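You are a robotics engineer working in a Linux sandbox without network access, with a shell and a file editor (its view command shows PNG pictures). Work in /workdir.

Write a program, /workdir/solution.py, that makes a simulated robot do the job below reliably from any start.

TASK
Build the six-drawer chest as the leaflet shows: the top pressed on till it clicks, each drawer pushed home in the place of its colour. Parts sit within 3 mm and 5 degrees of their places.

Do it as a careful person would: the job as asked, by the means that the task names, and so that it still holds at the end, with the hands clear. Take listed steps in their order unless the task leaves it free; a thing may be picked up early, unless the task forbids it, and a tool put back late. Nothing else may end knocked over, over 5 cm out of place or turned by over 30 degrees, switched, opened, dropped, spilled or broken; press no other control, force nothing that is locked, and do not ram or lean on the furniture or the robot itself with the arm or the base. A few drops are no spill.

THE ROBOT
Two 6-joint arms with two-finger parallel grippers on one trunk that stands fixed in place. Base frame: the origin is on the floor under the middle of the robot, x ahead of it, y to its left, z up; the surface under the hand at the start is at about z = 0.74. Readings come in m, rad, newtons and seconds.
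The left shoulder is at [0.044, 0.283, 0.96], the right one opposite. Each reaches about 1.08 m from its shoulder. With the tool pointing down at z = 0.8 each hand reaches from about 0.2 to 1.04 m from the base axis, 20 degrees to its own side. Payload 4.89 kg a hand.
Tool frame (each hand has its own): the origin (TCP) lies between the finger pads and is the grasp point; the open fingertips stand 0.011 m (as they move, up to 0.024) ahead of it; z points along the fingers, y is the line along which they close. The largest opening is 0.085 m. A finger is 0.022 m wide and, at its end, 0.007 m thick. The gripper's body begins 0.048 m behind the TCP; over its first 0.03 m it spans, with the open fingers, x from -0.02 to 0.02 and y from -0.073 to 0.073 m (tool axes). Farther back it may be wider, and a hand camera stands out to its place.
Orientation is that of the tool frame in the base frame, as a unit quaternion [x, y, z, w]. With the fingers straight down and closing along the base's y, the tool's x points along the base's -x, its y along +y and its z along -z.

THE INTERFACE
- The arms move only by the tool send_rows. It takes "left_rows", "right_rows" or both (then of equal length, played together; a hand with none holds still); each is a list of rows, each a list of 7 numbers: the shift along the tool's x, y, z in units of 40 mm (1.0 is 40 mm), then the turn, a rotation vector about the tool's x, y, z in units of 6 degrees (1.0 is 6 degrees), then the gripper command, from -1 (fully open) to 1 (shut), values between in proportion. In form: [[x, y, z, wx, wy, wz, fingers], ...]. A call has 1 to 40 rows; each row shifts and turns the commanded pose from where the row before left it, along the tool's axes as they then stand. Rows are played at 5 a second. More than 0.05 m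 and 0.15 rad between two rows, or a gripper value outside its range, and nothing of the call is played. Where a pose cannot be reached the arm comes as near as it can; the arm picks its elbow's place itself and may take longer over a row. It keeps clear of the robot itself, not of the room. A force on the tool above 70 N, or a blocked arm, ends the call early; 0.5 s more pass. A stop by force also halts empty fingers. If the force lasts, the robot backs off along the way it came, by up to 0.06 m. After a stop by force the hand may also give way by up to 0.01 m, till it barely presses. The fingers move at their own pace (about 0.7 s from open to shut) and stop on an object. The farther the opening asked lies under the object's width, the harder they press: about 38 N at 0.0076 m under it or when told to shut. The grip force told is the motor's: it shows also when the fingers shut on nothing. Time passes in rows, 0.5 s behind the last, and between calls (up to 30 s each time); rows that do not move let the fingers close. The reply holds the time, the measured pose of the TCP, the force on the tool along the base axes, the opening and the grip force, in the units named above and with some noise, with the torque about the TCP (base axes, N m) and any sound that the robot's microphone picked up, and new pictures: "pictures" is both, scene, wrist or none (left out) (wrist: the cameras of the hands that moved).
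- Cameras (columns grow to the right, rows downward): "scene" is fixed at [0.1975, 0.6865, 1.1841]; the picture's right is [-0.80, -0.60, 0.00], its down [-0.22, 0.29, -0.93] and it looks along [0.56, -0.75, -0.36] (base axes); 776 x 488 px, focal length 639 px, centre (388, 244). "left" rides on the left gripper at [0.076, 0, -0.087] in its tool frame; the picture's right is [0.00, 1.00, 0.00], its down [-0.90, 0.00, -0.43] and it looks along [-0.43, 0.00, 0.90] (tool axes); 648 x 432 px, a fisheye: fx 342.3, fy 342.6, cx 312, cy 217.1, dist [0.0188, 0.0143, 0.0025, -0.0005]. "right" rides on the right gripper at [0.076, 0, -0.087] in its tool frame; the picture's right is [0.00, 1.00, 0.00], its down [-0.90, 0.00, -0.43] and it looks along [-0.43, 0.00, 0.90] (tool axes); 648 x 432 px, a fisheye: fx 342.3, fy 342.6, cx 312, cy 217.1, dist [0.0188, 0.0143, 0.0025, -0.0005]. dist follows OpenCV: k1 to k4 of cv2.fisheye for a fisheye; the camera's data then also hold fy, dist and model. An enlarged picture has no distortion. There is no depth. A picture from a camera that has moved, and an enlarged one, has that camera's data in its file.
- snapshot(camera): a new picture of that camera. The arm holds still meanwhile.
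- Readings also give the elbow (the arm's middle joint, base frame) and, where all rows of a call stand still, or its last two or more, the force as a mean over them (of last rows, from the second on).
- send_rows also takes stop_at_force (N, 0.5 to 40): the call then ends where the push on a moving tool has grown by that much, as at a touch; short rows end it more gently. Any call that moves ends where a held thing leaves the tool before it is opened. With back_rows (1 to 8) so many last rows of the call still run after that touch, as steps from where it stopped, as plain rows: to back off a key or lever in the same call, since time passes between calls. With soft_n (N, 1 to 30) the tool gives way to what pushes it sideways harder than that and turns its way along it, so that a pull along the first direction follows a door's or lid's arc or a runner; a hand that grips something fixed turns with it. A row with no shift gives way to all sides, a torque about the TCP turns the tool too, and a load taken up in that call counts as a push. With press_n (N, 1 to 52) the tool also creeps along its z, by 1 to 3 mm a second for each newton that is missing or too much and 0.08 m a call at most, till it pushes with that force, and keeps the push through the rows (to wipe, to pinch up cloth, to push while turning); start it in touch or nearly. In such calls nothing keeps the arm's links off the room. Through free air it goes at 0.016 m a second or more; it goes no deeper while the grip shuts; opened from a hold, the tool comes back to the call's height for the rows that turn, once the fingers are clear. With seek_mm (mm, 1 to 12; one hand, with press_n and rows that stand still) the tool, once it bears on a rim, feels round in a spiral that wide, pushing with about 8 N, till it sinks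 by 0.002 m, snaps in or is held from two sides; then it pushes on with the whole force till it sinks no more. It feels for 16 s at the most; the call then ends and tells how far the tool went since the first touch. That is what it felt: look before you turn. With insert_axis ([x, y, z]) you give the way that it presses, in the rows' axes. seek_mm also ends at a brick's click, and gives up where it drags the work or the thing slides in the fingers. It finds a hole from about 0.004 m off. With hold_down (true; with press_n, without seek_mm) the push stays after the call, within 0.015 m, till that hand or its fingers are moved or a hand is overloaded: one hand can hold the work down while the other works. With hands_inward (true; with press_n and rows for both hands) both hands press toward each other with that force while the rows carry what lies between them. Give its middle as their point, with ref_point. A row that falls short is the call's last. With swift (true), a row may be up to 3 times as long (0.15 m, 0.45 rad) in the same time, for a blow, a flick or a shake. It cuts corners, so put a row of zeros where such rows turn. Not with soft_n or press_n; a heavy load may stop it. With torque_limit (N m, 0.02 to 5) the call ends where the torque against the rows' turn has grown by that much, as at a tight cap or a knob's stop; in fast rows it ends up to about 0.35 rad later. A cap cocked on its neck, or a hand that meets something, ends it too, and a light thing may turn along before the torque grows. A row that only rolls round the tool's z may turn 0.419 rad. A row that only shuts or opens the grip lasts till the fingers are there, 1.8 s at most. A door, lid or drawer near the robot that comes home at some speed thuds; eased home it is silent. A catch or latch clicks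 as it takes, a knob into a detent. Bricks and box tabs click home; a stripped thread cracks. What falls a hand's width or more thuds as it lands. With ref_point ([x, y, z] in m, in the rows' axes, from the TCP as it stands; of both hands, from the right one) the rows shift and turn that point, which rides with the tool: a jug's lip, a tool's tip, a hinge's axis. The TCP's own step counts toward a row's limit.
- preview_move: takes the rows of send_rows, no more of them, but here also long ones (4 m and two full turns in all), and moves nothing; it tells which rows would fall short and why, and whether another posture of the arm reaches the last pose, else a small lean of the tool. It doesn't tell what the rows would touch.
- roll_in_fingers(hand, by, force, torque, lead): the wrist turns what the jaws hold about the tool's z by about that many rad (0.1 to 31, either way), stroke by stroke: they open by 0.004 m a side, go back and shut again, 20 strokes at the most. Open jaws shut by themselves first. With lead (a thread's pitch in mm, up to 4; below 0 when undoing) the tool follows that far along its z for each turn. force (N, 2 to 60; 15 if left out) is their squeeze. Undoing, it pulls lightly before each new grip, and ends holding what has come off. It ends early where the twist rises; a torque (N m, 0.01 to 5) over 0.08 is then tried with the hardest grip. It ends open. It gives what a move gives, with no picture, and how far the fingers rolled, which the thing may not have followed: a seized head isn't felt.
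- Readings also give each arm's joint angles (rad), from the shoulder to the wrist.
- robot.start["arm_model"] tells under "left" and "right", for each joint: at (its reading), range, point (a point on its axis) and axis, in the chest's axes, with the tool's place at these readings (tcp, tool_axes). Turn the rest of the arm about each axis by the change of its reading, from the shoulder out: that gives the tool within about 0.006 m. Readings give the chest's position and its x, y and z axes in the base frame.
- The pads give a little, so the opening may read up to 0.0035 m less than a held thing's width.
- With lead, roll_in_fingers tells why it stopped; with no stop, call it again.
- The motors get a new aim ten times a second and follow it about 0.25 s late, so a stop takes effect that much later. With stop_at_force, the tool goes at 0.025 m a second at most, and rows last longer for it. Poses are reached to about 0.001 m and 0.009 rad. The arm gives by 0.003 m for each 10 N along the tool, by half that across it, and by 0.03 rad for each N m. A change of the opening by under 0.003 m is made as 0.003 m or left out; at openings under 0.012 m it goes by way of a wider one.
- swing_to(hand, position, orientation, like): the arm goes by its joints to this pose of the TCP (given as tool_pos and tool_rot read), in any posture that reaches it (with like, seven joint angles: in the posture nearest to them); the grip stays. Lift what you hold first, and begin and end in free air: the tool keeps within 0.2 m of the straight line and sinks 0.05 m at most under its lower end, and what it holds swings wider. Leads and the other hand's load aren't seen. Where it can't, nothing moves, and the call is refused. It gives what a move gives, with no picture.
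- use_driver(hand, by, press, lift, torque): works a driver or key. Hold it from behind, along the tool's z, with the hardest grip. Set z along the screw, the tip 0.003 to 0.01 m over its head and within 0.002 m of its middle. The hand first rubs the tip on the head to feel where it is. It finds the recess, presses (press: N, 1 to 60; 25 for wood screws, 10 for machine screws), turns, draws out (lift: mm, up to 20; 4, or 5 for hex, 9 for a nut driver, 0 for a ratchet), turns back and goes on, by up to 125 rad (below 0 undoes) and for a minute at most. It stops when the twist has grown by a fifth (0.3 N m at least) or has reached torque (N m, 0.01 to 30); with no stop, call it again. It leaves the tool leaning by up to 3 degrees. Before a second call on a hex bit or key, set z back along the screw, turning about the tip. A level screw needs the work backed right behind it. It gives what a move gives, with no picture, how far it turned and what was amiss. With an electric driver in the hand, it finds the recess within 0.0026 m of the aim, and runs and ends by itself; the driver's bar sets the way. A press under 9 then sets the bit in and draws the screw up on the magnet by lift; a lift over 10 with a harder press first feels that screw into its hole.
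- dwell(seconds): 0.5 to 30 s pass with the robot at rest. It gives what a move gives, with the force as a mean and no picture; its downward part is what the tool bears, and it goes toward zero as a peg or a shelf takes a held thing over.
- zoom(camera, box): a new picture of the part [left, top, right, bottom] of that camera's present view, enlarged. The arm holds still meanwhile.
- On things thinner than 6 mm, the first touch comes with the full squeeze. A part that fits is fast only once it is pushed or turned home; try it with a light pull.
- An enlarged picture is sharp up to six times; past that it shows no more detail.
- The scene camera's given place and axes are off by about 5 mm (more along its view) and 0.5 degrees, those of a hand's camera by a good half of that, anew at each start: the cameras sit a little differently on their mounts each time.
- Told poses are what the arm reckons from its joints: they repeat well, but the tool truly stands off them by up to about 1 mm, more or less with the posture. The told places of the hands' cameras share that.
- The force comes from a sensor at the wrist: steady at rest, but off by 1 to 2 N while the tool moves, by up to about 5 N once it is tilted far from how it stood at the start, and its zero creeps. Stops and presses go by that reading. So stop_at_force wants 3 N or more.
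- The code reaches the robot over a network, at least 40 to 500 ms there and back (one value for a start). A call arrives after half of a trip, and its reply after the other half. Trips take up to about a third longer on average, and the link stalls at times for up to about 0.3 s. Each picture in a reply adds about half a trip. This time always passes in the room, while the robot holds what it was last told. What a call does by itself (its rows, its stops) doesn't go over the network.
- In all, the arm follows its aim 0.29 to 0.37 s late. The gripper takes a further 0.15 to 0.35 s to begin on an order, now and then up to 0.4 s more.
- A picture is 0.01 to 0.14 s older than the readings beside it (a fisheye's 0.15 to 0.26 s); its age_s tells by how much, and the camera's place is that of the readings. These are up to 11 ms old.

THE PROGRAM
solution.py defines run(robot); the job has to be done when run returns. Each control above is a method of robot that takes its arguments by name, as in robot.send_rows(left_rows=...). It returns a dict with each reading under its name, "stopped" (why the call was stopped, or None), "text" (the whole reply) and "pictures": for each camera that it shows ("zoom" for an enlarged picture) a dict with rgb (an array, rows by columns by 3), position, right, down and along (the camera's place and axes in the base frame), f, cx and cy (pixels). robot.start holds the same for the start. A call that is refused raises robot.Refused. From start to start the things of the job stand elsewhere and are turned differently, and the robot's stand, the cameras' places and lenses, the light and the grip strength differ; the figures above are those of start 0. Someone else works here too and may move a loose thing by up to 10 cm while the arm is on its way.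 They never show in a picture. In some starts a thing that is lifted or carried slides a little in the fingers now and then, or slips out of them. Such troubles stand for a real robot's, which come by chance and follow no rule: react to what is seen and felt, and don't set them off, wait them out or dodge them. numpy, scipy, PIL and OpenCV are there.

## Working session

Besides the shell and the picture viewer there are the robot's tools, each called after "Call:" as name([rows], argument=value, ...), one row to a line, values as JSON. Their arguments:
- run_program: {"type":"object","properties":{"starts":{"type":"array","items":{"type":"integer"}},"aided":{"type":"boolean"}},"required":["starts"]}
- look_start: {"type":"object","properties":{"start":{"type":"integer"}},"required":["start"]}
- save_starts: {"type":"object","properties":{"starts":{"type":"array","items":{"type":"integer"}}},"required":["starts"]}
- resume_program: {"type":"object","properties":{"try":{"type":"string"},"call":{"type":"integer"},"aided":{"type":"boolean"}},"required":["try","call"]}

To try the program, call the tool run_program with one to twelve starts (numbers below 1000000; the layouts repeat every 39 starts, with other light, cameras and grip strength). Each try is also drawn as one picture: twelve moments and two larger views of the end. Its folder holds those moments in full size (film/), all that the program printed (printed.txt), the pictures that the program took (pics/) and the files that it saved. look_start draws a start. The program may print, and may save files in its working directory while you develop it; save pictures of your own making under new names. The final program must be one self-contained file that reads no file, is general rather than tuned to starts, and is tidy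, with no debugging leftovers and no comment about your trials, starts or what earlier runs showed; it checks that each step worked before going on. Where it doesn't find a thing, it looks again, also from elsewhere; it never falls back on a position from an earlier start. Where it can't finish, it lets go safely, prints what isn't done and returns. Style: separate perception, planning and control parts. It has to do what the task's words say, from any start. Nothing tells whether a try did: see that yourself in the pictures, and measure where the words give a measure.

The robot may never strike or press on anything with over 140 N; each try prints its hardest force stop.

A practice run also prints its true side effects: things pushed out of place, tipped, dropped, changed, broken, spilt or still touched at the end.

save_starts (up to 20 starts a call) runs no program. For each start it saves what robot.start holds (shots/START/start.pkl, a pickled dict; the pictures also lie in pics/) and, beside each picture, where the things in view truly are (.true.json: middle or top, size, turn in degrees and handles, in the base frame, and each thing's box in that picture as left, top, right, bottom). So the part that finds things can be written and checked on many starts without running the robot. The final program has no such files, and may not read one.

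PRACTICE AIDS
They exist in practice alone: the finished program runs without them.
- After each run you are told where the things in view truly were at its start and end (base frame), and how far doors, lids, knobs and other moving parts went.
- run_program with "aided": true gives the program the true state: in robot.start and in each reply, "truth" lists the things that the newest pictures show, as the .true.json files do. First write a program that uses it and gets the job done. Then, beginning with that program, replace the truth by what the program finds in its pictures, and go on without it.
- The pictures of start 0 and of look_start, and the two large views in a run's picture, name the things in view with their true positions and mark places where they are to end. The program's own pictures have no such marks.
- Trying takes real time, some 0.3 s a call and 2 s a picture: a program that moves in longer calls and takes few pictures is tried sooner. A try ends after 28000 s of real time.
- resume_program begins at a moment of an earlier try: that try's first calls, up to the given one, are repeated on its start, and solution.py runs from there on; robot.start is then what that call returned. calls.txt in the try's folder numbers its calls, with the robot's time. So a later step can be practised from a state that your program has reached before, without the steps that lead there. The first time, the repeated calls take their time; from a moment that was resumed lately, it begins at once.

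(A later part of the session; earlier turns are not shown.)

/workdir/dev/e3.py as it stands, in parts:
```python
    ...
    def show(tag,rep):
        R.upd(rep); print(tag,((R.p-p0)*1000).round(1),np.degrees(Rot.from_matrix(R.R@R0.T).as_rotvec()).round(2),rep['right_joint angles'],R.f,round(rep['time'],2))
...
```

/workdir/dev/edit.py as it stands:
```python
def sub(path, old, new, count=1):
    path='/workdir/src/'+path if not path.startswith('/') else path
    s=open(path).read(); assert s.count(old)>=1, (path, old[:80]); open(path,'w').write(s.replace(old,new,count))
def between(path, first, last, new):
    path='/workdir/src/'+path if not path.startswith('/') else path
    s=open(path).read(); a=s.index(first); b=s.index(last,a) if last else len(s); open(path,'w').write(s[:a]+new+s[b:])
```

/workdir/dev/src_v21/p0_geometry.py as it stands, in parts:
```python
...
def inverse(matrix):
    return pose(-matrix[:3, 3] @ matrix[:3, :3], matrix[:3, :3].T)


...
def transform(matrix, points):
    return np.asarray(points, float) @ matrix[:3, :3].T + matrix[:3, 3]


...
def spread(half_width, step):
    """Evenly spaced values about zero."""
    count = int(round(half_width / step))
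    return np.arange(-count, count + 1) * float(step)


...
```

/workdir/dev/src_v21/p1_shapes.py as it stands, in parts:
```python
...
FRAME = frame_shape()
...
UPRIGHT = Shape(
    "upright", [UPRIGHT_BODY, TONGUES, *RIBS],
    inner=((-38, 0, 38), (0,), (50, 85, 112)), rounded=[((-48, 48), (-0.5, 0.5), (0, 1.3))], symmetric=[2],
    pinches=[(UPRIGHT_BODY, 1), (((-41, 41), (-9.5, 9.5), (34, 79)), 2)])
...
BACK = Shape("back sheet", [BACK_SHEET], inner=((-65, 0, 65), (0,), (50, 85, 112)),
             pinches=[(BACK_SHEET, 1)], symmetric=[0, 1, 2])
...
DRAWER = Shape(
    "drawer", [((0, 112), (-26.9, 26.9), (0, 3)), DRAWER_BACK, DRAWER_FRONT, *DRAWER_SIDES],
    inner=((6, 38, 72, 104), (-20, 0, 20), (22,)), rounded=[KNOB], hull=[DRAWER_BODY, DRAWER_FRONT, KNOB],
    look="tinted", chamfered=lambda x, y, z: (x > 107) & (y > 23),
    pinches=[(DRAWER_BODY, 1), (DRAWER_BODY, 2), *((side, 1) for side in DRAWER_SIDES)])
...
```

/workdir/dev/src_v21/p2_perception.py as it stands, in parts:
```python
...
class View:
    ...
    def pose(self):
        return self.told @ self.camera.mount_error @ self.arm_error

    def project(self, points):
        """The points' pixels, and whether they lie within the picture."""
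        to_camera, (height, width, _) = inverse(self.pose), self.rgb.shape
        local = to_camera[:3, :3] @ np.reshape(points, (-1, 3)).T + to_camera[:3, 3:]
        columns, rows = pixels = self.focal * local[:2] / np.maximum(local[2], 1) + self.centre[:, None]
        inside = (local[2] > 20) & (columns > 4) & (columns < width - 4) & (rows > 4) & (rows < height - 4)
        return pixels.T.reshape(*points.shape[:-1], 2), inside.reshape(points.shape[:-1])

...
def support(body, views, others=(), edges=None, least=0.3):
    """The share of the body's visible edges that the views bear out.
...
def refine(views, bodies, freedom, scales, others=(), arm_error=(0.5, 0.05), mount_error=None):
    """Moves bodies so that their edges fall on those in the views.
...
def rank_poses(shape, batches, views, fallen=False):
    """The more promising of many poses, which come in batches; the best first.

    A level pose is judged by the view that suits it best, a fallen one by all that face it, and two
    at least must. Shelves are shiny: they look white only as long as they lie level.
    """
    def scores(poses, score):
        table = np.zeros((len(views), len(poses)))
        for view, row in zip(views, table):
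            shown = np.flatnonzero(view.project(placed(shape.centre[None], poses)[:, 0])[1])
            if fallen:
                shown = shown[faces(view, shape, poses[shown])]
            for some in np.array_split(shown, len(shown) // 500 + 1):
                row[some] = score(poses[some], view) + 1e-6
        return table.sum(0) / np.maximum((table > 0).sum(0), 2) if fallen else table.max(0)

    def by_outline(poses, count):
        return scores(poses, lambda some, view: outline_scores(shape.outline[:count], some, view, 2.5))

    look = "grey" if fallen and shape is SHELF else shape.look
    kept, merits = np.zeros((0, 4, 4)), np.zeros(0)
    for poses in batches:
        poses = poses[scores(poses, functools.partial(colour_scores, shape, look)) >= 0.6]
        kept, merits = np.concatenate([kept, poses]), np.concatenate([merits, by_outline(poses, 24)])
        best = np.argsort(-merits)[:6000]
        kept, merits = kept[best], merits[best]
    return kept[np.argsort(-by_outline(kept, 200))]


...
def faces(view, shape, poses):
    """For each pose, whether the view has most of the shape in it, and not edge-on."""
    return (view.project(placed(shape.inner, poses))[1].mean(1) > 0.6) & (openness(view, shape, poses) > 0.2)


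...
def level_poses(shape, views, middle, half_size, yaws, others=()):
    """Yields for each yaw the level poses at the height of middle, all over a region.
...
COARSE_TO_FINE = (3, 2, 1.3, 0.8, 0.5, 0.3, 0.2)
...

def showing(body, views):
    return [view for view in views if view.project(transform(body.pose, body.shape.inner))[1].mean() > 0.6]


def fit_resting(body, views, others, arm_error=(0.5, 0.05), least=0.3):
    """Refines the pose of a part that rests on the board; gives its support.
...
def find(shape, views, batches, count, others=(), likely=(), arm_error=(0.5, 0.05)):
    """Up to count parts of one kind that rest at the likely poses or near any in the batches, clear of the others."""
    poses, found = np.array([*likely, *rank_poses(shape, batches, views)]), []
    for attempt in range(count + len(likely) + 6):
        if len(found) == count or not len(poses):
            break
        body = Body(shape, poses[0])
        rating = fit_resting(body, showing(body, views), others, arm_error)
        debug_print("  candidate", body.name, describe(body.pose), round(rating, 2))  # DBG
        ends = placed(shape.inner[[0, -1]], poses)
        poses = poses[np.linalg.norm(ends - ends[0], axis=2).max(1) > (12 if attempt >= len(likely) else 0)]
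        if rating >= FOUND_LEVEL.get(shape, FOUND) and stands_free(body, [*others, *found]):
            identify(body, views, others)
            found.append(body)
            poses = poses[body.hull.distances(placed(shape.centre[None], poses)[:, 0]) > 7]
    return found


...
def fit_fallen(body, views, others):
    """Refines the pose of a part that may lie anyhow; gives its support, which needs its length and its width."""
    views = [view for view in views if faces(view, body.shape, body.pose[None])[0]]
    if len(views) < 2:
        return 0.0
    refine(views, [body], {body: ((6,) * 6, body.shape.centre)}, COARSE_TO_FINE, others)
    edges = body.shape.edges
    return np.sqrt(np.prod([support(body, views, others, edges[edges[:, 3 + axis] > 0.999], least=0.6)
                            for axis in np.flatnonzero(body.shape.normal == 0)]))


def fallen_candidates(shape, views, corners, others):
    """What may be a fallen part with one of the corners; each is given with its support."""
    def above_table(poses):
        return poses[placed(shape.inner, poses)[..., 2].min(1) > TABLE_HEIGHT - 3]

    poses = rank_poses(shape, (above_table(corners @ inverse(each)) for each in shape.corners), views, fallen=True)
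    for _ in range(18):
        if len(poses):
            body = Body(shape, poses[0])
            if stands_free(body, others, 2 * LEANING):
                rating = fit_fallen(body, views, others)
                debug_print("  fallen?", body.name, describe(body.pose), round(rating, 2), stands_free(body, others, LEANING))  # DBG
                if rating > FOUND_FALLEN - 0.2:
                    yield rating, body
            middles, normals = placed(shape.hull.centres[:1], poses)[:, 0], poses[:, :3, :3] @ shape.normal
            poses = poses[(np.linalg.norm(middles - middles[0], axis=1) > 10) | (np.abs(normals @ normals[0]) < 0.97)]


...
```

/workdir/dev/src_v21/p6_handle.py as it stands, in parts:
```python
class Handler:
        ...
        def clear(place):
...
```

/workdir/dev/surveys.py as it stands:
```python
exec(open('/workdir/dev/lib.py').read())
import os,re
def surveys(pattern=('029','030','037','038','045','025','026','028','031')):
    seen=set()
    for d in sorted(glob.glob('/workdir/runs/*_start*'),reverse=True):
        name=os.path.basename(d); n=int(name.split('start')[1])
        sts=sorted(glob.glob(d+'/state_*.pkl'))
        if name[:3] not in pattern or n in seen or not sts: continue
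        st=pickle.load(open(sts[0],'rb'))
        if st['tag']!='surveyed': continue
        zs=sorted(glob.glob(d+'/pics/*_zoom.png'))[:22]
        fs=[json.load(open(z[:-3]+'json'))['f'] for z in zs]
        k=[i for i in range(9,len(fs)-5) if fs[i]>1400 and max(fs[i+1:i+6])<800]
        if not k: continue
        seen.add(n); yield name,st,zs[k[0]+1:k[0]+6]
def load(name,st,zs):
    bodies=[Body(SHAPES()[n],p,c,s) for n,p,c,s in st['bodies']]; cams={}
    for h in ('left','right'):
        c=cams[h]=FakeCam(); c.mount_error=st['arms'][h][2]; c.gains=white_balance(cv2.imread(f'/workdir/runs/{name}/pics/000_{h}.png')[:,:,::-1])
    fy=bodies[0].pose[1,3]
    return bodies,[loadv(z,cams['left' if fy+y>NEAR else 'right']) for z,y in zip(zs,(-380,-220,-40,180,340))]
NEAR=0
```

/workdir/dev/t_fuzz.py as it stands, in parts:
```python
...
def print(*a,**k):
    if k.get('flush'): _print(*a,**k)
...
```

```bash
cd /workdir && grep -n "^FOUND" src/p2_perception.py; python3 - <<'E'
import sys; sys.path.insert(0,'dev')
from edit import *
P='p2_perception.py'
sub(P,'''    A level pose is judged by the view that suits it best, a fallen one by all that face it, and two
    at least must. Shelves are shiny: they look white only as long as they lie level.
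''','''    Of the views that face it, a level pose is judged by the one that suits it best, and a fallen one by
    all, which must be two at least. Shelves are shiny: they look white only as long as they lie level.
''')
sub(P,'''            if fallen:
                shown = shown[faces(view, shape, poses[shown])]
''','''            shown = shown[faces(view, shape, poses[shown])]
''')
sub(P,'''def showing(body, views):
    return [view for view in views if view.project(transform(body.pose, body.shape.inner))[1].mean() > 0.6]
''','''def facing(body, views):
    """The views that can tell whether the body is there: edge-on, any straight line would pass for a sheet."""
    return [view for view in views if faces(view, body.shape, body.pose[None])[0]]


def outline_support(body, views, others, least):
    """A body's support, where both its length and its width have to show."""
    edges = body.shape.edges
    return np.sqrt(np.prod([support(body, views, others, edges[edges[:, 3 + axis] > 0.999], least)
                            for axis in np.flatnonzero(body.shape.normal == 0)]))
''')
sub(P,'''        rating = fit_resting(body, showing(body, views), others, arm_error)
''','''        rating = fit_resting(body, facing(body, views), others, arm_error)
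        if shape in (UPRIGHT, BACK):
            rating = min(rating, outline_support(body, facing(body, views), others, least=0.3))
''')
between(P,'''    """Refines the pose of a part that may lie anyhow; gives its support''','def fallen_candidates','''    """Refines the pose of a part that may lie anyhow; gives its support."""
    views = facing(body, views)
    if len(views) < 2:
        return 0.0
    refine(views, [body], {body: ((6,) * 6, body.shape.centre)}, COARSE_TO_FINE, others)
    return outline_support(body, views, others, least=0.6)


''')
E
diff -r src dev/src_v21 | head -70
cat > /tmp/s2.py <<'E'
exec(open('/workdir/dev/surveys.py').read())
log=[]
def debug_print(*a):
    if a[0]=='  candidate': log.append(float(a[-1]))
part=int(sys.argv[1])
for i,(name,st,zs) in enumerate(surveys()):
    if i%2!=part: continue
    bodies,views=load(name,st,zs); fr=bodies[0]; others=[b for b in bodies if b.shape in (FRAME,DRAWER)]
    out=name; t=time.time()
    for sh,ps in ((UPRIGHT,((34,160),(34,222),(34,284))),(BACK,((14,361),))):
        log.clear(); mid=transform(fr.pose,(-70,0,0))
        f=find(sh,views,level_poses(sh,views,mid,(220,520),spread(15,5),others),len(ps),others); others=others+f
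        err=max([min(np.linalg.norm((inverse(fr.pose)@b.pose)[:2,3]-p) for p in ps) for b in f]+[0])
        out+=f' | {len(f)} {log} err {err:.1f}'
    print(out,round(time.time()-t),flush=True)
E
export OMP_NUM_THREADS=1; (timeout 500 python3 /tmp/s2.py 0 > /tmp/o0 2>&1 &  timeout 500 python3 /tmp/s2.py 1 > /tmp/o1 2>&1; wait); cat /tmp/o0 /tmp/o1
```

```text
363:FOUND = 0.6                         # the least support of a part that counts as seen
364:FOUND_FACE = 0.75                   # the same for the outer face of a part in its place
365:FOUND_FALLEN = 0.7                  # the same for a part that may lie anyhow
367:FOUND_LEVEL = {DRAWER: 0.68, SHELF: 0.8, TOP: 0.8}      # less may mean that such a part does not lie level
diff -r src/p2_perception.py dev/src_v21/p2_perception.py
295,296c295,296
<     Of the views that face it, a level pose is judged by the one that suits it best, and a fallen one by
<     all, which must be two at least. Shelves are shiny: they look white only as long as they lie level.
---
>     A level pose is judged by the view that suits it best, a fallen one by all that face it, and two
>     at least must. Shelves are shiny: they look white only as long as they lie level.
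302c302,303
<             shown = shown[faces(view, shape, poses[shown])]
---
>             if fallen:
>                 shown = shown[faces(view, shape, poses[shown])]
373,382c374,375
< def facing(body, views):
<     """The views that can tell whether the body is there: edge-on, any straight line would pass for a sheet."""
<     return [view for view in views if faces(view, body.shape, body.pose[None])[0]]
< 
< 
< def outline_support(body, views, others, least):
<     """A body's support, where both its length and its width have to show."""
<     edges = body.shape.edges
<     return np.sqrt(np.prod([support(body, views, others, edges[edges[:, 3 + axis] > 0.999], least)
<                             for axis in np.flatnonzero(body.shape.normal == 0)]))
---
> def showing(body, views):
>     return [view for view in views if view.project(transform(body.pose, body.shape.inner))[1].mean() > 0.6]
501,503c494
<         rating = fit_resting(body, facing(body, views), others, arm_error)
<         if shape in (UPRIGHT, BACK):
<             rating = min(rating, outline_support(body, facing(body, views), others, least=0.3))
---
>         rating = fit_resting(body, showing(body, views), others, arm_error)
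556,557c547,548
<     """Refines the pose of a part that may lie anyhow; gives its support."""
<     views = facing(body, views)
---
>     """Refines the pose of a part that may lie anyhow; gives its support, which needs its length and its width."""
>     views = [view for view in views if faces(view, body.shape, body.pose[None])[0]]
561c552,554
<     return outline_support(body, views, others, least=0.6)
---
>     edges = body.shape.edges
>     return np.sqrt(np.prod([support(body, views, others, edges[edges[:, 3 + axis] > 0.999], least=0.6)
>                             for axis in np.flatnonzero(body.shape.normal == 0)]))
045_start780022 | 3 [0.85, 0.77, 0.64] err 3.8 | 1 [0.93] err 1.8 4
045_start390026 | 3 [0.89, 0.64, 0.79] err 3.1 | 1 [0.91] err 1.7 4
045_start390017 | 3 [0.78, 0.6, 0.77, 0.49, 0.5, 0.84] err 2.0 | 1 [0.91] err 1.8 4
045_start390010 | 3 [0.86, 0.67, 0.76] err 6.0 | 1 [0.92] err 1.7 4
045_start197 | 3 [0.81, 0.6, 0.75, 0.6] err 4.1 | 1 [0.9] err 1.6 4
038_start126 | 3 [0.88, 0.6, 0.76, 0.6, 0.45, 0.61] err 3.0 | 1 [0.89] err 0.9 4
038_start124 | 3 [0.86, 0.62, 0.75] err 3.6 | 1 [0.9] err 1.0 4
038_start122 | 2 [0.84, 0.6, 0.75, 0.55, 0.59, 0.6, 0.3, 0.55, 0.52] err 1.2 | 1 [0.91] err 1.8 4
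038_start120 | 2 [0.82, 0.75, 0.59, 0.58, 0.52, 0.54, 0.28, 0.28, 0.52] err 1.3 | 1 [0.91] err 1.7 4
038_start118 | 2 [0.78, 0.56, 0.76, 0.56, 0.44, 0.53, 0.28, 0.32, 0.5] err 1.6 | 1 [0.87] err 1.8 4
037_start96 | 3 [0.71, 0.61, 0.75] err 5.6 | 1 [0.92] err 1.2 3
037_start66 | 3 [0.86, 0.58, 0.79, 0.58, 0.47, 0.27, 0.58, 0.47, 0.85] err 0.5 | 1 [0.92] err 0.9 3
037_start64 | 2 [0.84, 0.76, 0.58, 0.45, 0.58, 0.58, 0.27, 0.33, 0.32] err 0.9 | 1 [0.88] err 1.4 4
037_start62 | 2 [0.82, 0.75, 0.58, 0.58, 0.45, 0.49, 0.31, 0.28, 0.12] err 1.2 | 1 [0.87] err 1.1 4
037_start60 | 3 [0.88, 0.65, 0.78] err 5.8 | 1 [0.92] err 1.2 3
031_start9 | 3 [0.88, 0.9, 0.79] err 1.2 | 1 [0.92] err 1.5 4
031_start6 | 2 [0.84, 0.75, 0.56, 0.56, 0.54, 0.28, 0.53, 0.31, 0.34] err 0.4 | 1 [0.89] err 0.8 4
031_start3 | 3 [0.86, 0.63, 0.76] err 4.0 | 1 [0.92] err 1.6 3
031_start18 | 3 [0.85, 0.61, 0.77] err 3.2 | 1 [0.87] err 0.4 3
031_start14 | 3 [0.83, 0.68, 0.74] err 5.8 | 1 [0.87] err 1.7 2
031_start10 | 3 [0.61, 0.86, 0.74] err 5.5 | 1 [0.92] err 3.0 3
030_start28 | 2 [0.79, 0.55, 0.76, 0.55, 0.46, 0.54, 0.28, 0.51, 0.31] err 1.4 | 1 [0.82] err 1.2 4
030_start26 | 3 [0.86, 0.63, 0.77] err 4.3 | 1 [0.93] err 1.2 2
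030_start24 | 3 [0.86, 0.66, 0.78] err 5.6 | 1 [0.93] err 1.7 3
030_start22 | 3 [0.73, 0.6, 0.76, 0.6] err 3.7 | 1 [0.87] err 2.1 3
030_start20 | 3 [0.78, 0.58, 0.72, 0.58, 0.55, 0.75] err 1.6 | 1 [0.86] err 1.4 4
029_start92 | 3 [0.84, 0.66, 0.78] err 6.0 | 1 [0.91] err 1.3 3
029_start90 | 2 [0.84, 0.77, 0.58, 0.58, 0.45, 0.3, 0.55, 0.51, 0.28] err 0.6 | 1 [0.93] err 1.7 3
029_start88 | 3 [0.84, 0.6, 0.77, 0.5, 0.6] err 3.0 | 1 [0.91] err 1.7 3
029_start82 | 3 [0.82, 0.59, 0.77, 0.59, 0.46, 0.53, 0.29, 0.29, 0.68] err 7.2 | 1 [0.91] err 1.3 3
029_start80 | 2 [0.82, 0.77, 0.54, 0.54, 0.53, 0.54, 0.3, 0.3, 0.0] err 1.2 | 1 [0.89] err 1.5 4
028_start85 | 3 [0.84, 0.62, 0.76] err 4.0 | 1 [0.91] err 0.9 4
028_start83 | 3 [0.88, 0.63, 0.77] err 6.0 | 1 [0.94] err 1.5 2
028_start78 | 3 [0.61, 0.86, 0.8] err 4.9 | 1 [0.93] err 2.3 3
028_start50 | 3 [0.86, 0.78, 0.61] err 3.2 | 1 [0.92] err 1.5 3
028_start42 | 3 [0.86, 0.67, 0.75] err 6.0 | 1 [0.89] err 1.5 3
025_start57 | 3 [0.87, 0.69, 0.78] err 6.5 | 1 [0.95] err 0.7 2
025_start48 | 3 [0.87, 0.58, 0.76, 0.58, 0.55, 0.3, 0.81] err 0.6 | 1 [0.93] err 0.5 4
045_start780007 | 3 [0.82, 0.75, 0.61] err 4.1 | 1 [0.91] err 1.2 4
045_start390021 | 3 [0.86, 0.78, 0.62] err 4.5 | 1 [0.9] err 2.2 4
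045_start390012 | 2 [0.85, 0.6, 0.76, 0.58, 0.6, 0.6, 0.27, 0.51, 0.58] err 0.8 | 1 [0.93] err 0.2 4
045_start390004 | 3 [0.77, 0.6, 0.75, 0.6] err 3.6 | 1 [0.92] err 0.9 4
045_start136 | 3 [0.82, 0.77, 0.59, 0.43, 0.54, 0.59, 0.3, 0.76] err 1.2 | 1 [0.9] err 1.9 4
038_start125 | 3 [0.84, 0.66, 0.74] err 3.9 | 1 [0.84] err 2.3 4
038_start123 | 3 [0.86, 0.86, 0.78] err 1.9 | 1 [0.92] err 1.5 4
038_start121 | 3 [0.83, 0.61, 0.72] err 3.4 | 1 [0.88] err 1.2 4
038_start119 | 3 [0.77, 0.61, 0.76] err 4.2 | 1 [0.83] err 1.8 4
038_start117 | 3 [0.89, 0.66, 0.82] err 3.5 | 1 [0.96] err 0.8 3
037_start67 | 3 [0.86, 0.61, 0.76] err 3.1 | 1 [0.91] err 0.9 2
037_start65 | 3 [0.86, 0.63, 0.77] err 4.2 | 1 [0.92] err 1.6 3
037_start63 | 3 [0.85, 0.61, 0.77] err 3.9 | 1 [0.92] err 1.4 4
037_start61 | 3 [0.84, 0.6, 0.76] err 3.6 | 1 [0.91] err 1.5 4
037_start59 | 2 [0.85, 0.58, 0.75, 0.58, 0.46, 0.48, 0.52, 0.0, 0.3] err 1.9 | 1 [0.9] err 2.0 4
031_start7 | 3 [0.81, 0.79, 0.73] err 1.4 | 1 [0.91] err 1.6 4
031_start4 | 3 [0.84, 0.59, 0.76, 0.84] err 1.1 | 1 [0.91] err 1.7 4
031_start2 | 3 [0.87, 0.78, 0.61] err 3.8 | 1 [0.91] err 1.0 4
031_start16 | 3 [0.86, 0.61, 0.76] err 3.2 | 1 [0.93] err 1.1 4
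031_start11 | 3 [0.79, 0.57, 0.7, 0.74] err 1.6 | 1 [0.95] err 1.6 4
031_start0 | 2 [0.84, 0.59, 0.8, 0.58, 0.49, 0.4, 0.27, 0.51, 0.31] err 1.6 | 1 [0.93] err 1.9 4
030_start27 | 3 [0.63, 0.62, 0.74] err 4.5 | 1 [0.87] err 2.0 3
030_start25 | 3 [0.85, 0.66, 0.78] err 6.2 | 1 [0.91] err 0.6 3
030_start23 | 2 [0.82, 0.57, 0.77, 0.46, 0.57, 0.57, 0.29, 0.54, 0.38] err 0.9 | 1 [0.91] err 0.7 3
030_start21 | 3 [0.61, 0.85, 0.79] err 4.5 | 1 [0.91] err 2.3 2
029_start93 | 3 [0.85, 0.76, 0.6, 0.6] err 3.8 | 1 [0.91] err 0.9 2
029_start91 | 3 [0.89, 0.77, 0.61] err 3.3 | 1 [0.89] err 0.8 2
029_start89 | 3 [0.86, 0.76, 0.62] err 4.0 | 1 [0.93] err 1.7 2
029_start87 | 3 [0.86, 0.88, 0.8] err 1.2 | 1 [0.93] err 1.3 4
029_start81 | 3 [0.6, 0.63, 0.77, 0.6] err 5.1 | 1 [0.92] err 0.2 4
028_start86 | 3 [0.8, 0.75, 0.71] err 5.7 | 1 [0.94] err 1.9 3
028_start84 | 3 [0.86, 0.79, 0.62] err 3.9 | 1 [0.93] err 1.3 2
028_start79 | 3 [0.82, 0.63, 0.75] err 3.9 | 1 [0.8] err 1.4 2
028_start56 | 3 [0.83, 0.6, 0.77, 0.6, 0.47, 0.7] err 7.9 | 1 [0.91] err 1.8 4
028_start43 | 3 [0.87, 0.66, 0.77] err 3.3 | 1 [0.96] err 0.7 3
025_start58 | 3 [0.86, 0.62, 0.78] err 3.6 | 1 [0.92] err 1.9 4
025_start54 | 3 [0.84, 0.61, 0.75] err 3.7 | 1 [0.91] err 2.1 3
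025_start41 | 3 [0.88, 0.74, 0.61] err 4.0 | 1 [0.92] err 1.5 2
```

```bash
cd /workdir && python3 - <<'E'
import sys; sys.path.insert(0,'dev')
from edit import *
P='p2_perception.py'
sub(P,'''    Of the views that face it, a level pose is judged by the one that suits it best, and a fallen one by
    all, which must be two at least. Shelves are shiny: they look white only as long as they lie level.
''','''    A level pose is judged by the view that suits it best, a fallen one by all that face it, and two
    at least must. Only views that face the back sheet count for it: edge-on, any straight line would
    pass for it. Shelves are shiny: they look white only as long as they lie level.
''')
sub(P,'''            shown = shown[faces(view, shape, poses[shown])]
''','''            if fallen or shape is BACK:
                shown = shown[faces(view, shape, poses[shown])]
''')
sub(P,'''def facing(body, views):
    """The views that can tell whether the body is there: edge-on, any straight line would pass for a sheet."""
''','''def showing(body, views):
    return [view for view in views if view.project(transform(body.pose, body.shape.inner))[1].mean() > 0.6]


def facing(body, views):
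''')
sub(P,'''        rating = fit_resting(body, facing(body, views), others, arm_error)
        if shape in (UPRIGHT, BACK):
            rating = min(rating, outline_support(body, facing(body, views), others, least=0.3))
''','''        rating = fit_resting(body, showing(body, views), others, arm_error)
        if shape is BACK:
            rating = min(rating, outline_support(body, facing(body, views), others, least=0.3))
''')
E
cat > /tmp/s3.py <<'E'
exec(open('/workdir/dev/surveys.py').read())
log=[]
def debug_print(*a):
    if a[0]=='  candidate': log.append(float(a[-1]))
part=int(sys.argv[1])
for i,(name,st,zs) in enumerate(surveys()):
    if i%2!=part: continue
    bodies,views=load(name,st,zs); fr=bodies[0]; others=[b for b in bodies if b.shape in (FRAME,DRAWER)]
    out=name; t=time.time(); mid=transform(fr.pose,(-70,0,0))
    for sh,ps in ((UPRIGHT,((34,160),(34,222),(34,284))),(BACK,((14,361),))):
        log.clear()
        f=find(sh,views,level_poses(sh,views,mid,(220,520),spread(15,5),others),len(ps),others); others=others+f
        err=max([min(np.linalg.norm((inverse(fr.pose)@b.pose)[:2,3]-p) for p in ps) for b in f]+[0])
        out+=f' | {len(f)} {log} err {err:.1f}'
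    if i<24:
        log.clear(); f=find(BACK,views,level_poses(BACK,views,mid,(220,520),spread(90,5)[:-1],others),1,others); out+=f' | phantom {len(f)} {max(log)}'
    print(out,round(time.time()-t),flush=True)
E
export OMP_NUM_THREADS=1; (timeout 560 python3 /tmp/s3.py 0 > /tmp/o0 2>&1 &  timeout 560 python3 /tmp/s3.py 1 > /tmp/o1 2>&1; wait); cat /tmp/o0 /tmp/o1 | cut -c5-
```

```text
start780022 | 3 [0.78, 0.82, 0.81] err 1.3 | 1 [0.89] err 1.3 | phantom 0 0.5 10
start390026 | 3 [0.81, 0.79, 0.83] err 1.0 | 1 [0.84] err 1.0 | phantom 0 0.43 9
start390017 | 3 [0.74, 0.75, 0.8] err 1.4 | 1 [0.78] err 1.7 | phantom 0 0.37 9
start390010 | 3 [0.76, 0.81, 0.83] err 1.1 | 1 [0.87] err 1.5 | phantom 0 0.48 9
start197 | 3 [0.72, 0.79, 0.81] err 1.0 | 1 [0.79] err 1.3 | phantom 0 0.64 9
start126 | 3 [0.81, 0.76, 0.78] err 0.7 | 1 [0.84] err 0.6 | phantom 0 0.54 9
start124 | 3 [0.81, 0.78, 0.78] err 0.5 | 1 [0.85] err 1.0 | phantom 0 0.53 9
start122 | 3 [0.76, 0.76, 0.78] err 0.6 | 1 [0.82] err 0.7 | phantom 0 0.65 9
start120 | 3 [0.8, 0.73, 0.78] err 0.9 | 1 [0.87] err 1.1 | phantom 0 0.52 9
start118 | 3 [0.78, 0.75, 0.75] err 1.0 | 1 [0.84] err 1.6 | phantom 0 0.47 9
start96 | 3 [0.77, 0.83, 0.79] err 1.0 | 1 [0.87] err 1.4 | phantom 0 0.61 9
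start66 | 3 [0.82, 0.79, 0.82] err 0.4 | 1 [0.84] err 1.0 | phantom 0 0.66 9
start64 | 3 [0.8, 0.77, 0.8] err 0.9 | 1 [0.86] err 0.8 4
start62 | 3 [0.78, 0.75, 0.77] err 1.7 | 1 [0.86] err 0.7 4
start60 | 3 [0.83, 0.76, 0.81] err 0.6 | 1 [0.83] err 0.9 4
start9 | 3 [0.79, 0.84, 0.85] err 1.2 | 1 [0.88] err 1.5 4
start6 | 3 [0.79, 0.77, 0.79] err 0.4 | 1 [0.85] err 0.9 4
start3 | 3 [0.78, 0.8, 0.8] err 0.7 | 1 [0.85] err 1.2 4
start18 | 3 [0.81, 0.8, 0.81] err 0.8 | 1 [0.86] err 0.4 4
start14 | 3 [0.8, 0.78, 0.82] err 0.8 | 1 [0.85] err 1.5 4
start10 | 3 [0.77, 0.79, 0.8] err 2.0 | 1 [0.87] err 2.7 4
start28 | 3 [0.76, 0.74, 0.75] err 1.3 | 1 [0.79] err 1.3 4
start26 | 3 [0.78, 0.83, 0.8] err 0.7 | 1 [0.83] err 1.4 4
start24 | 3 [0.77, 0.8, 0.83] err 0.7 | 1 [0.85] err 1.2 4
start22 | 3 [0.75, 0.71, 0.76] err 1.5 | 1 [0.8] err 1.4 4
start20 | 3 [0.75, 0.74, 0.74] err 1.1 | 1 [0.83] err 0.9 4
start92 | 3 [0.78, 0.78, 0.81] err 0.5 | 1 [0.84] err 1.2 4
start90 | 3 [0.79, 0.81, 0.8] err 0.5 | 1 [0.88] err 1.2 4
start88 | 3 [0.78, 0.77, 0.81] err 0.9 | 1 [0.86] err 0.9 3
start82 | 3 [0.77, 0.77, 0.78] err 0.6 | 1 [0.84] err 1.0 4
start80 | 3 [0.75, 0.77, 0.77] err 1.3 | 1 [0.85] err 1.1 4
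start85 | 3 [0.79, 0.75, 0.78] err 1.0 | 1 [0.81] err 1.1 4
start83 | 3 [0.84, 0.77, 0.86] err 0.9 | 1 [0.87] err 1.3 4
start78 | 3 [0.81, 0.84, 0.81] err 1.4 | 1 [0.87] err 2.1 4
start50 | 3 [0.82, 0.79, 0.82] err 1.1 | 1 [0.88] err 0.9 4
start42 | 3 [0.83, 0.77, 0.84] err 0.7 | 1 [0.86] err 1.3 4
start57 | 3 [0.81, 0.77, 0.82] err 0.3 | 1 [0.86] err 1.0 4
start48 | 3 [0.81, 0.8, 0.82] err 0.5 | 1 [0.87] err 0.9 4
start780007 | 3 [0.79, 0.74, 0.8] err 0.9 | 1 [0.87] err 1.0 | phantom 0 0.55 10
start390021 | 3 [0.79, 0.82, 0.83] err 2.1 | 1 [0.88] err 1.7 | phantom 0 0.58 9
start390012 | 3 [0.81, 0.77, 0.79] err 1.2 | 1 [0.85] err 0.4 | phantom 0 0.5 10
start390004 | 3 [0.76, 0.75, 0.76] err 1.2 | 1 [0.83] err 0.8 | phantom 0 0.75 10
start136 | 3 [0.79, 0.76, 0.8] err 0.9 | 1 [0.87] err 1.6 | phantom 0 0.62 9
start125 | 3 [0.77, 0.79, 0.81] err 1.1 | 1 [0.84] err 1.7 | phantom 0 0.57 9
start123 | 3 [0.81, 0.78, 0.84] err 1.4 | 1 [0.85] err 1.3 | phantom 0 0.57 9
start121 | 3 [0.75, 0.8, 0.79] err 0.4 | 1 [0.87] err 0.9 | phantom 0 0.7 9
start119 | 3 [0.76, 0.77, 0.78] err 1.5 | 1 [0.83] err 1.6 | phantom 0 0.65 9
start117 | 3 [0.82, 0.82, 0.42, 0.85] err 0.6 | 1 [0.85] err 0.7 | phantom 0 0.7 9
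start67 | 3 [0.8, 0.8, 0.79] err 0.8 | 1 [0.83] err 0.6 | phantom 0 0.59 9
start65 | 3 [0.78, 0.79, 0.82] err 1.1 | 1 [0.88] err 1.7 | phantom 0 0.51 9
start63 | 3 [0.79, 0.77, 0.8] err 1.3 | 1 [0.88] err 1.3 4
start61 | 3 [0.8, 0.79, 0.8] err 0.2 | 1 [0.87] err 1.2 4
start59 | 3 [0.8, 0.8, 0.76] err 1.6 | 1 [0.89] err 1.7 4
start7 | 3 [0.74, 0.75, 0.76] err 1.3 | 1 [0.86] err 1.6 4
start4 | 3 [0.75, 0.78, 0.8] err 0.7 | 1 [0.84] err 1.3 4
start2 | 3 [0.81, 0.82, 0.8] err 0.7 | 1 [0.89] err 0.8 4
start16 | 3 [0.78, 0.78, 0.79] err 0.7 | 1 [0.87] err 0.6 4
start11 | 3 [0.74, 0.73, 0.75] err 1.2 | 1 [0.86] err 1.5 4
start0 | 3 [0.81, 0.77, 0.81] err 0.9 | 1 [0.85] err 1.4 4
start27 | 3 [0.77, 0.78, 0.8] err 0.6 | 1 [0.87] err 1.5 4
start25 | 3 [0.8, 0.77, 0.82] err 0.9 | 1 [0.79] err 0.4 4
start23 | 3 [0.77, 0.78, 0.77] err 1.0 | 1 [0.82] err 0.6 4
start21 | 3 [0.78, 0.81, 0.82] err 1.5 | 1 [0.84] err 1.6 4
start93 | 3 [0.79, 0.8, 0.79] err 0.7 | 1 [0.84] err 1.0 4
start91 | 3 [0.83, 0.8, 0.79] err 0.4 | 1 [0.82] err 0.8 4
start89 | 3 [0.82, 0.8, 0.77] err 0.8 | 1 [0.88] err 1.4 4
start87 | 3 [0.8, 0.81, 0.85] err 1.2 | 1 [0.88] err 1.1 4
start81 | 3 [0.76, 0.79, 0.8] err 1.1 | 1 [0.82] err 0.2 2
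start86 | 3 [0.72, 0.76, 0.79] err 0.9 | 1 [0.87] err 1.6 4
start84 | 3 [0.82, 0.82, 0.81] err 0.6 | 1 [0.89] err 1.3 4
start79 | 3 [0.76, 0.8, 0.78] err 1.2 | 1 [0.8] err 1.2 3
start56 | 3 [0.77, 0.79, 0.8] err 1.2 | 1 [0.87] err 1.1 3
start43 | 3 [0.82, 0.78, 0.83] err 0.6 | 1 [0.86] err 0.5 4
start58 | 3 [0.79, 0.79, 0.81] err 0.8 | 1 [0.83] err 1.3 4
start54 | 3 [0.77, 0.8, 0.78] err 1.2 | 1 [0.84] err 1.4 4
start41 | 3 [0.73, 0.82, 0.82] err 0.3 | 1 [0.9] err 1.1 4
```

```bash
cd /workdir && cat > /tmp/mg.py <<'E'
import glob,re,collections,numpy as np
S=collections.defaultdict(list)
for d in sorted(glob.glob('runs/029*')+glob.glob('runs/030*')+glob.glob('runs/03[78]*')+glob.glob('runs/045*')):
    if d.endswith('_start197'): continue
    L=open(d+'/log.txt').read().split('\n'); n=d[5:8]+'/'+d.split('start')[1]; first=True; cands=[]
    for l in L:
        l=re.sub(r'^\[ *\d+\] ','',l)
        if 'CHECKPOINT' in l: first=False
        m=re.match(r'\s*candidate (.*?) \(.*\) ([\d.]+)',l)
        if m: cands.append((m[1],float(m[2])))
        if l.startswith('found') and cands:
            k=l.count("('")
            if first: S['extra cands '+cands[0][0]].append((-(len(cands)-k),n))
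            if first and k: S['cand '+cands[0][0]].append((sorted(c[1] for c in cands)[-k],n))
            cands=[]
        m=re.match(r'\s*still there (?:\w+ )?(drawer|upright|sheet|shelf|top) ([\d.]+)',l)
        if m and float(m[2])>.5: S['there '+m[1]].append((float(m[2]),n))
        m=re.match(r'\s*gauge (?:\w+ )?(drawer|upright|sheet|shelf|top) ([\d.]+)',l)
        if m: S['gauge '+m[1]].append((float(m[2]),n))
        m=re.match(r'\s*fits \[(\([\d., ()]*)\]',l)
        if m: last=max(eval('['+m[1]+']'))
        m=re.match(r'\s*seat (?:\w+ )?(drawer|upright|sheet|shelf|top) ([\d.]+)',l)
        if m: S['seat '+m[1]].append((last[0],n)); S['face '+m[1]].append((last[1],n))
        m=re.match(r'frame \(.*\) \[(.*)\]',l)
        if m: S['frame'].append((np.mean([float(x) for x in re.findall(r'[\d.]+\d',m[1].replace('float64',''))]),n))
        if 'TROUBLE' in l and 'slipped' not in l and 'no longer' not in l: print(n,l)
        if 'threaded False' in l: S['thread fail'].append((0,n))
for k,v in sorted(S.items()):
    v.sort(); print(f'{k:24s} n={len(v):4d} median {np.median([x[0] for x in v]):.2f} lowest',[(round(a,2),b) for a,b in v[:4]])
print(collections.Counter(x[1] for x in S['thread fail']))
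E
python3 /tmp/mg.py
```

```text
cand back sheet          n=  48 median 0.85 lowest [(0.78, '045/390017'), (0.79, '030/28'), (0.8, '030/22'), (0.8, '030/25')]
cand drawer              n=   1 median 0.88 lowest [(0.88, '037/60')]
cand frame               n=  48 median 0.82 lowest [(0.72, '045/780007'), (0.74, '045/390012'), (0.75, '045/390017'), (0.76, '029/90')]
cand shelf               n=  48 median 0.90 lowest [(0.84, '030/26'), (0.86, '029/81'), (0.86, '029/89'), (0.86, '045/390012')]
cand top                 n=  48 median 0.97 lowest [(0.91, '038/118'), (0.92, '029/93'), (0.94, '029/80'), (0.94, '038/120')]
cand upright             n=  48 median 0.77 lowest [(0.69, '030/22'), (0.72, '030/28'), (0.73, '030/20'), (0.73, '038/120')]
extra cands back sheet   n=  50 median -2.00 lowest [(-7, '029/82'), (-7, '038/122'), (-6, '030/24'), (-5, '029/82')]
extra cands drawer       n=   2 median -3.50 lowest [(-7, '045/390017'), (0, '037/60')]
extra cands frame        n=  48 median -1.00 lowest [(-8, '037/60'), (-8, '045/390017'), (-1, '029/80'), (-1, '029/81')]
extra cands shelf        n=  48 median 0.00 lowest [(0, '029/80'), (0, '029/81'), (0, '029/82'), (0, '029/87')]
extra cands top          n=  48 median 0.00 lowest [(0, '029/80'), (0, '029/81'), (0, '029/82'), (0, '029/87')]
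extra cands upright      n=  48 median 0.00 lowest [(-1, '038/117'), (0, '029/80'), (0, '029/81'), (0, '029/82')]
face drawer              n= 879 median 1.00 lowest [(0.83, '030/28'), (0.83, '037/96'), (0.83, '038/119'), (0.84, '030/28')]
face sheet               n=  48 median 1.00 lowest [(0.99, '029/90'), (0.99, '030/26'), (0.99, '037/63'), (0.99, '038/126')]
face shelf               n= 384 median 1.00 lowest [(0.9, '030/21'), (0.91, '030/20'), (0.92, '038/126'), (0.93, '029/90')]
face top                 n=  87 median 0.91 lowest [(0.79, '038/123'), (0.79, '038/123'), (0.8, '037/60'), (0.8, '045/390012')]
face upright             n= 144 median 0.98 lowest [(0.9, '038/120'), (0.94, '038/120'), (0.95, '030/28'), (0.95, '037/61')]
frame                    n=  96 median 0.83 lowest [(np.float64(0.77), '045/390017'), (np.float64(0.77), '045/390017'), (np.float64(0.78), '029/92'), (np.float64(0.78), '029/92')]
gauge drawer             n= 775 median 0.97 lowest [(0.84, '029/93'), (0.85, '029/89'), (0.85, '029/91'), (0.85, '029/91')]
gauge sheet              n= 242 median 0.90 lowest [(0.6, '029/89'), (0.73, '038/123'), (0.74, '030/21'), (0.75, '030/28')]
gauge shelf              n= 395 median 0.99 lowest [(0.9, '030/22'), (0.91, '029/80'), (0.93, '029/93'), (0.93, '029/93')]
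gauge top                n= 151 median 0.94 lowest [(0.79, '037/62'), (0.87, '030/28'), (0.87, '038/118'), (0.88, '038/123')]
gauge upright            n= 444 median 0.93 lowest [(0.83, '030/28'), (0.84, '037/66'), (0.85, '030/28'), (0.86, '037/65')]
seat drawer              n= 879 median 0.99 lowest [(0.82, '037/96'), (0.83, '030/28'), (0.83, '038/119'), (0.84, '030/28')]
seat sheet               n=  48 median 1.00 lowest [(0.96, '038/120'), (0.98, '037/63'), (0.99, '029/90'), (0.99, '029/93')]
seat shelf               n= 384 median 0.99 lowest [(0.81, '045/390017'), (0.86, '029/92'), (0.86, '030/23'), (0.86, '038/124')]
seat top                 n=  87 median 0.91 lowest [(0.79, '038/123'), (0.79, '038/123'), (0.8, '037/60'), (0.8, '045/390012')]
seat upright             n= 144 median 0.97 lowest [(0.8, '045/390012'), (0.92, '030/22'), (0.93, '030/28'), (0.94, '029/80')]
there drawer             n= 400 median 0.98 lowest [(0.93, '029/89'), (0.93, '029/91'), (0.93, '029/93'), (0.93, '030/20')]
there sheet              n=  49 median 1.00 lowest [(0.83, '030/21'), (0.83, '038/118'), (0.85, '029/92'), (0.85, '037/59')]
there shelf              n= 199 median 1.00 lowest [(0.99, '029/81'), (0.99, '029/81'), (0.99, '029/89'), (0.99, '029/90')]
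there top                n=  50 median 0.94 lowest [(0.83, '037/60'), (0.85, '030/20'), (0.85, '038/124'), (0.87, '029/80')]
there upright            n= 145 median 0.94 lowest [(0.87, '038/117'), (0.88, '030/20'), (0.88, '045/390012'), (0.88, '045/390012')]
thread fail              n=  31 median 0.00 lowest [(0, '029/80'), (0, '029/81'), (0, '029/90'), (0, '029/90')]
Counter({'037/66': 6, '029/93': 4, '029/90': 3, '030/28': 2, '038/120': 2, '045/390017': 2, '045/390026': 2, '045/780022': 2, '029/80': 1, '029/81': 1, '029/92': 1, '030/20': 1, '030/24': 1, '037/59': 1, '038/117': 1, '038/118': 1})
```

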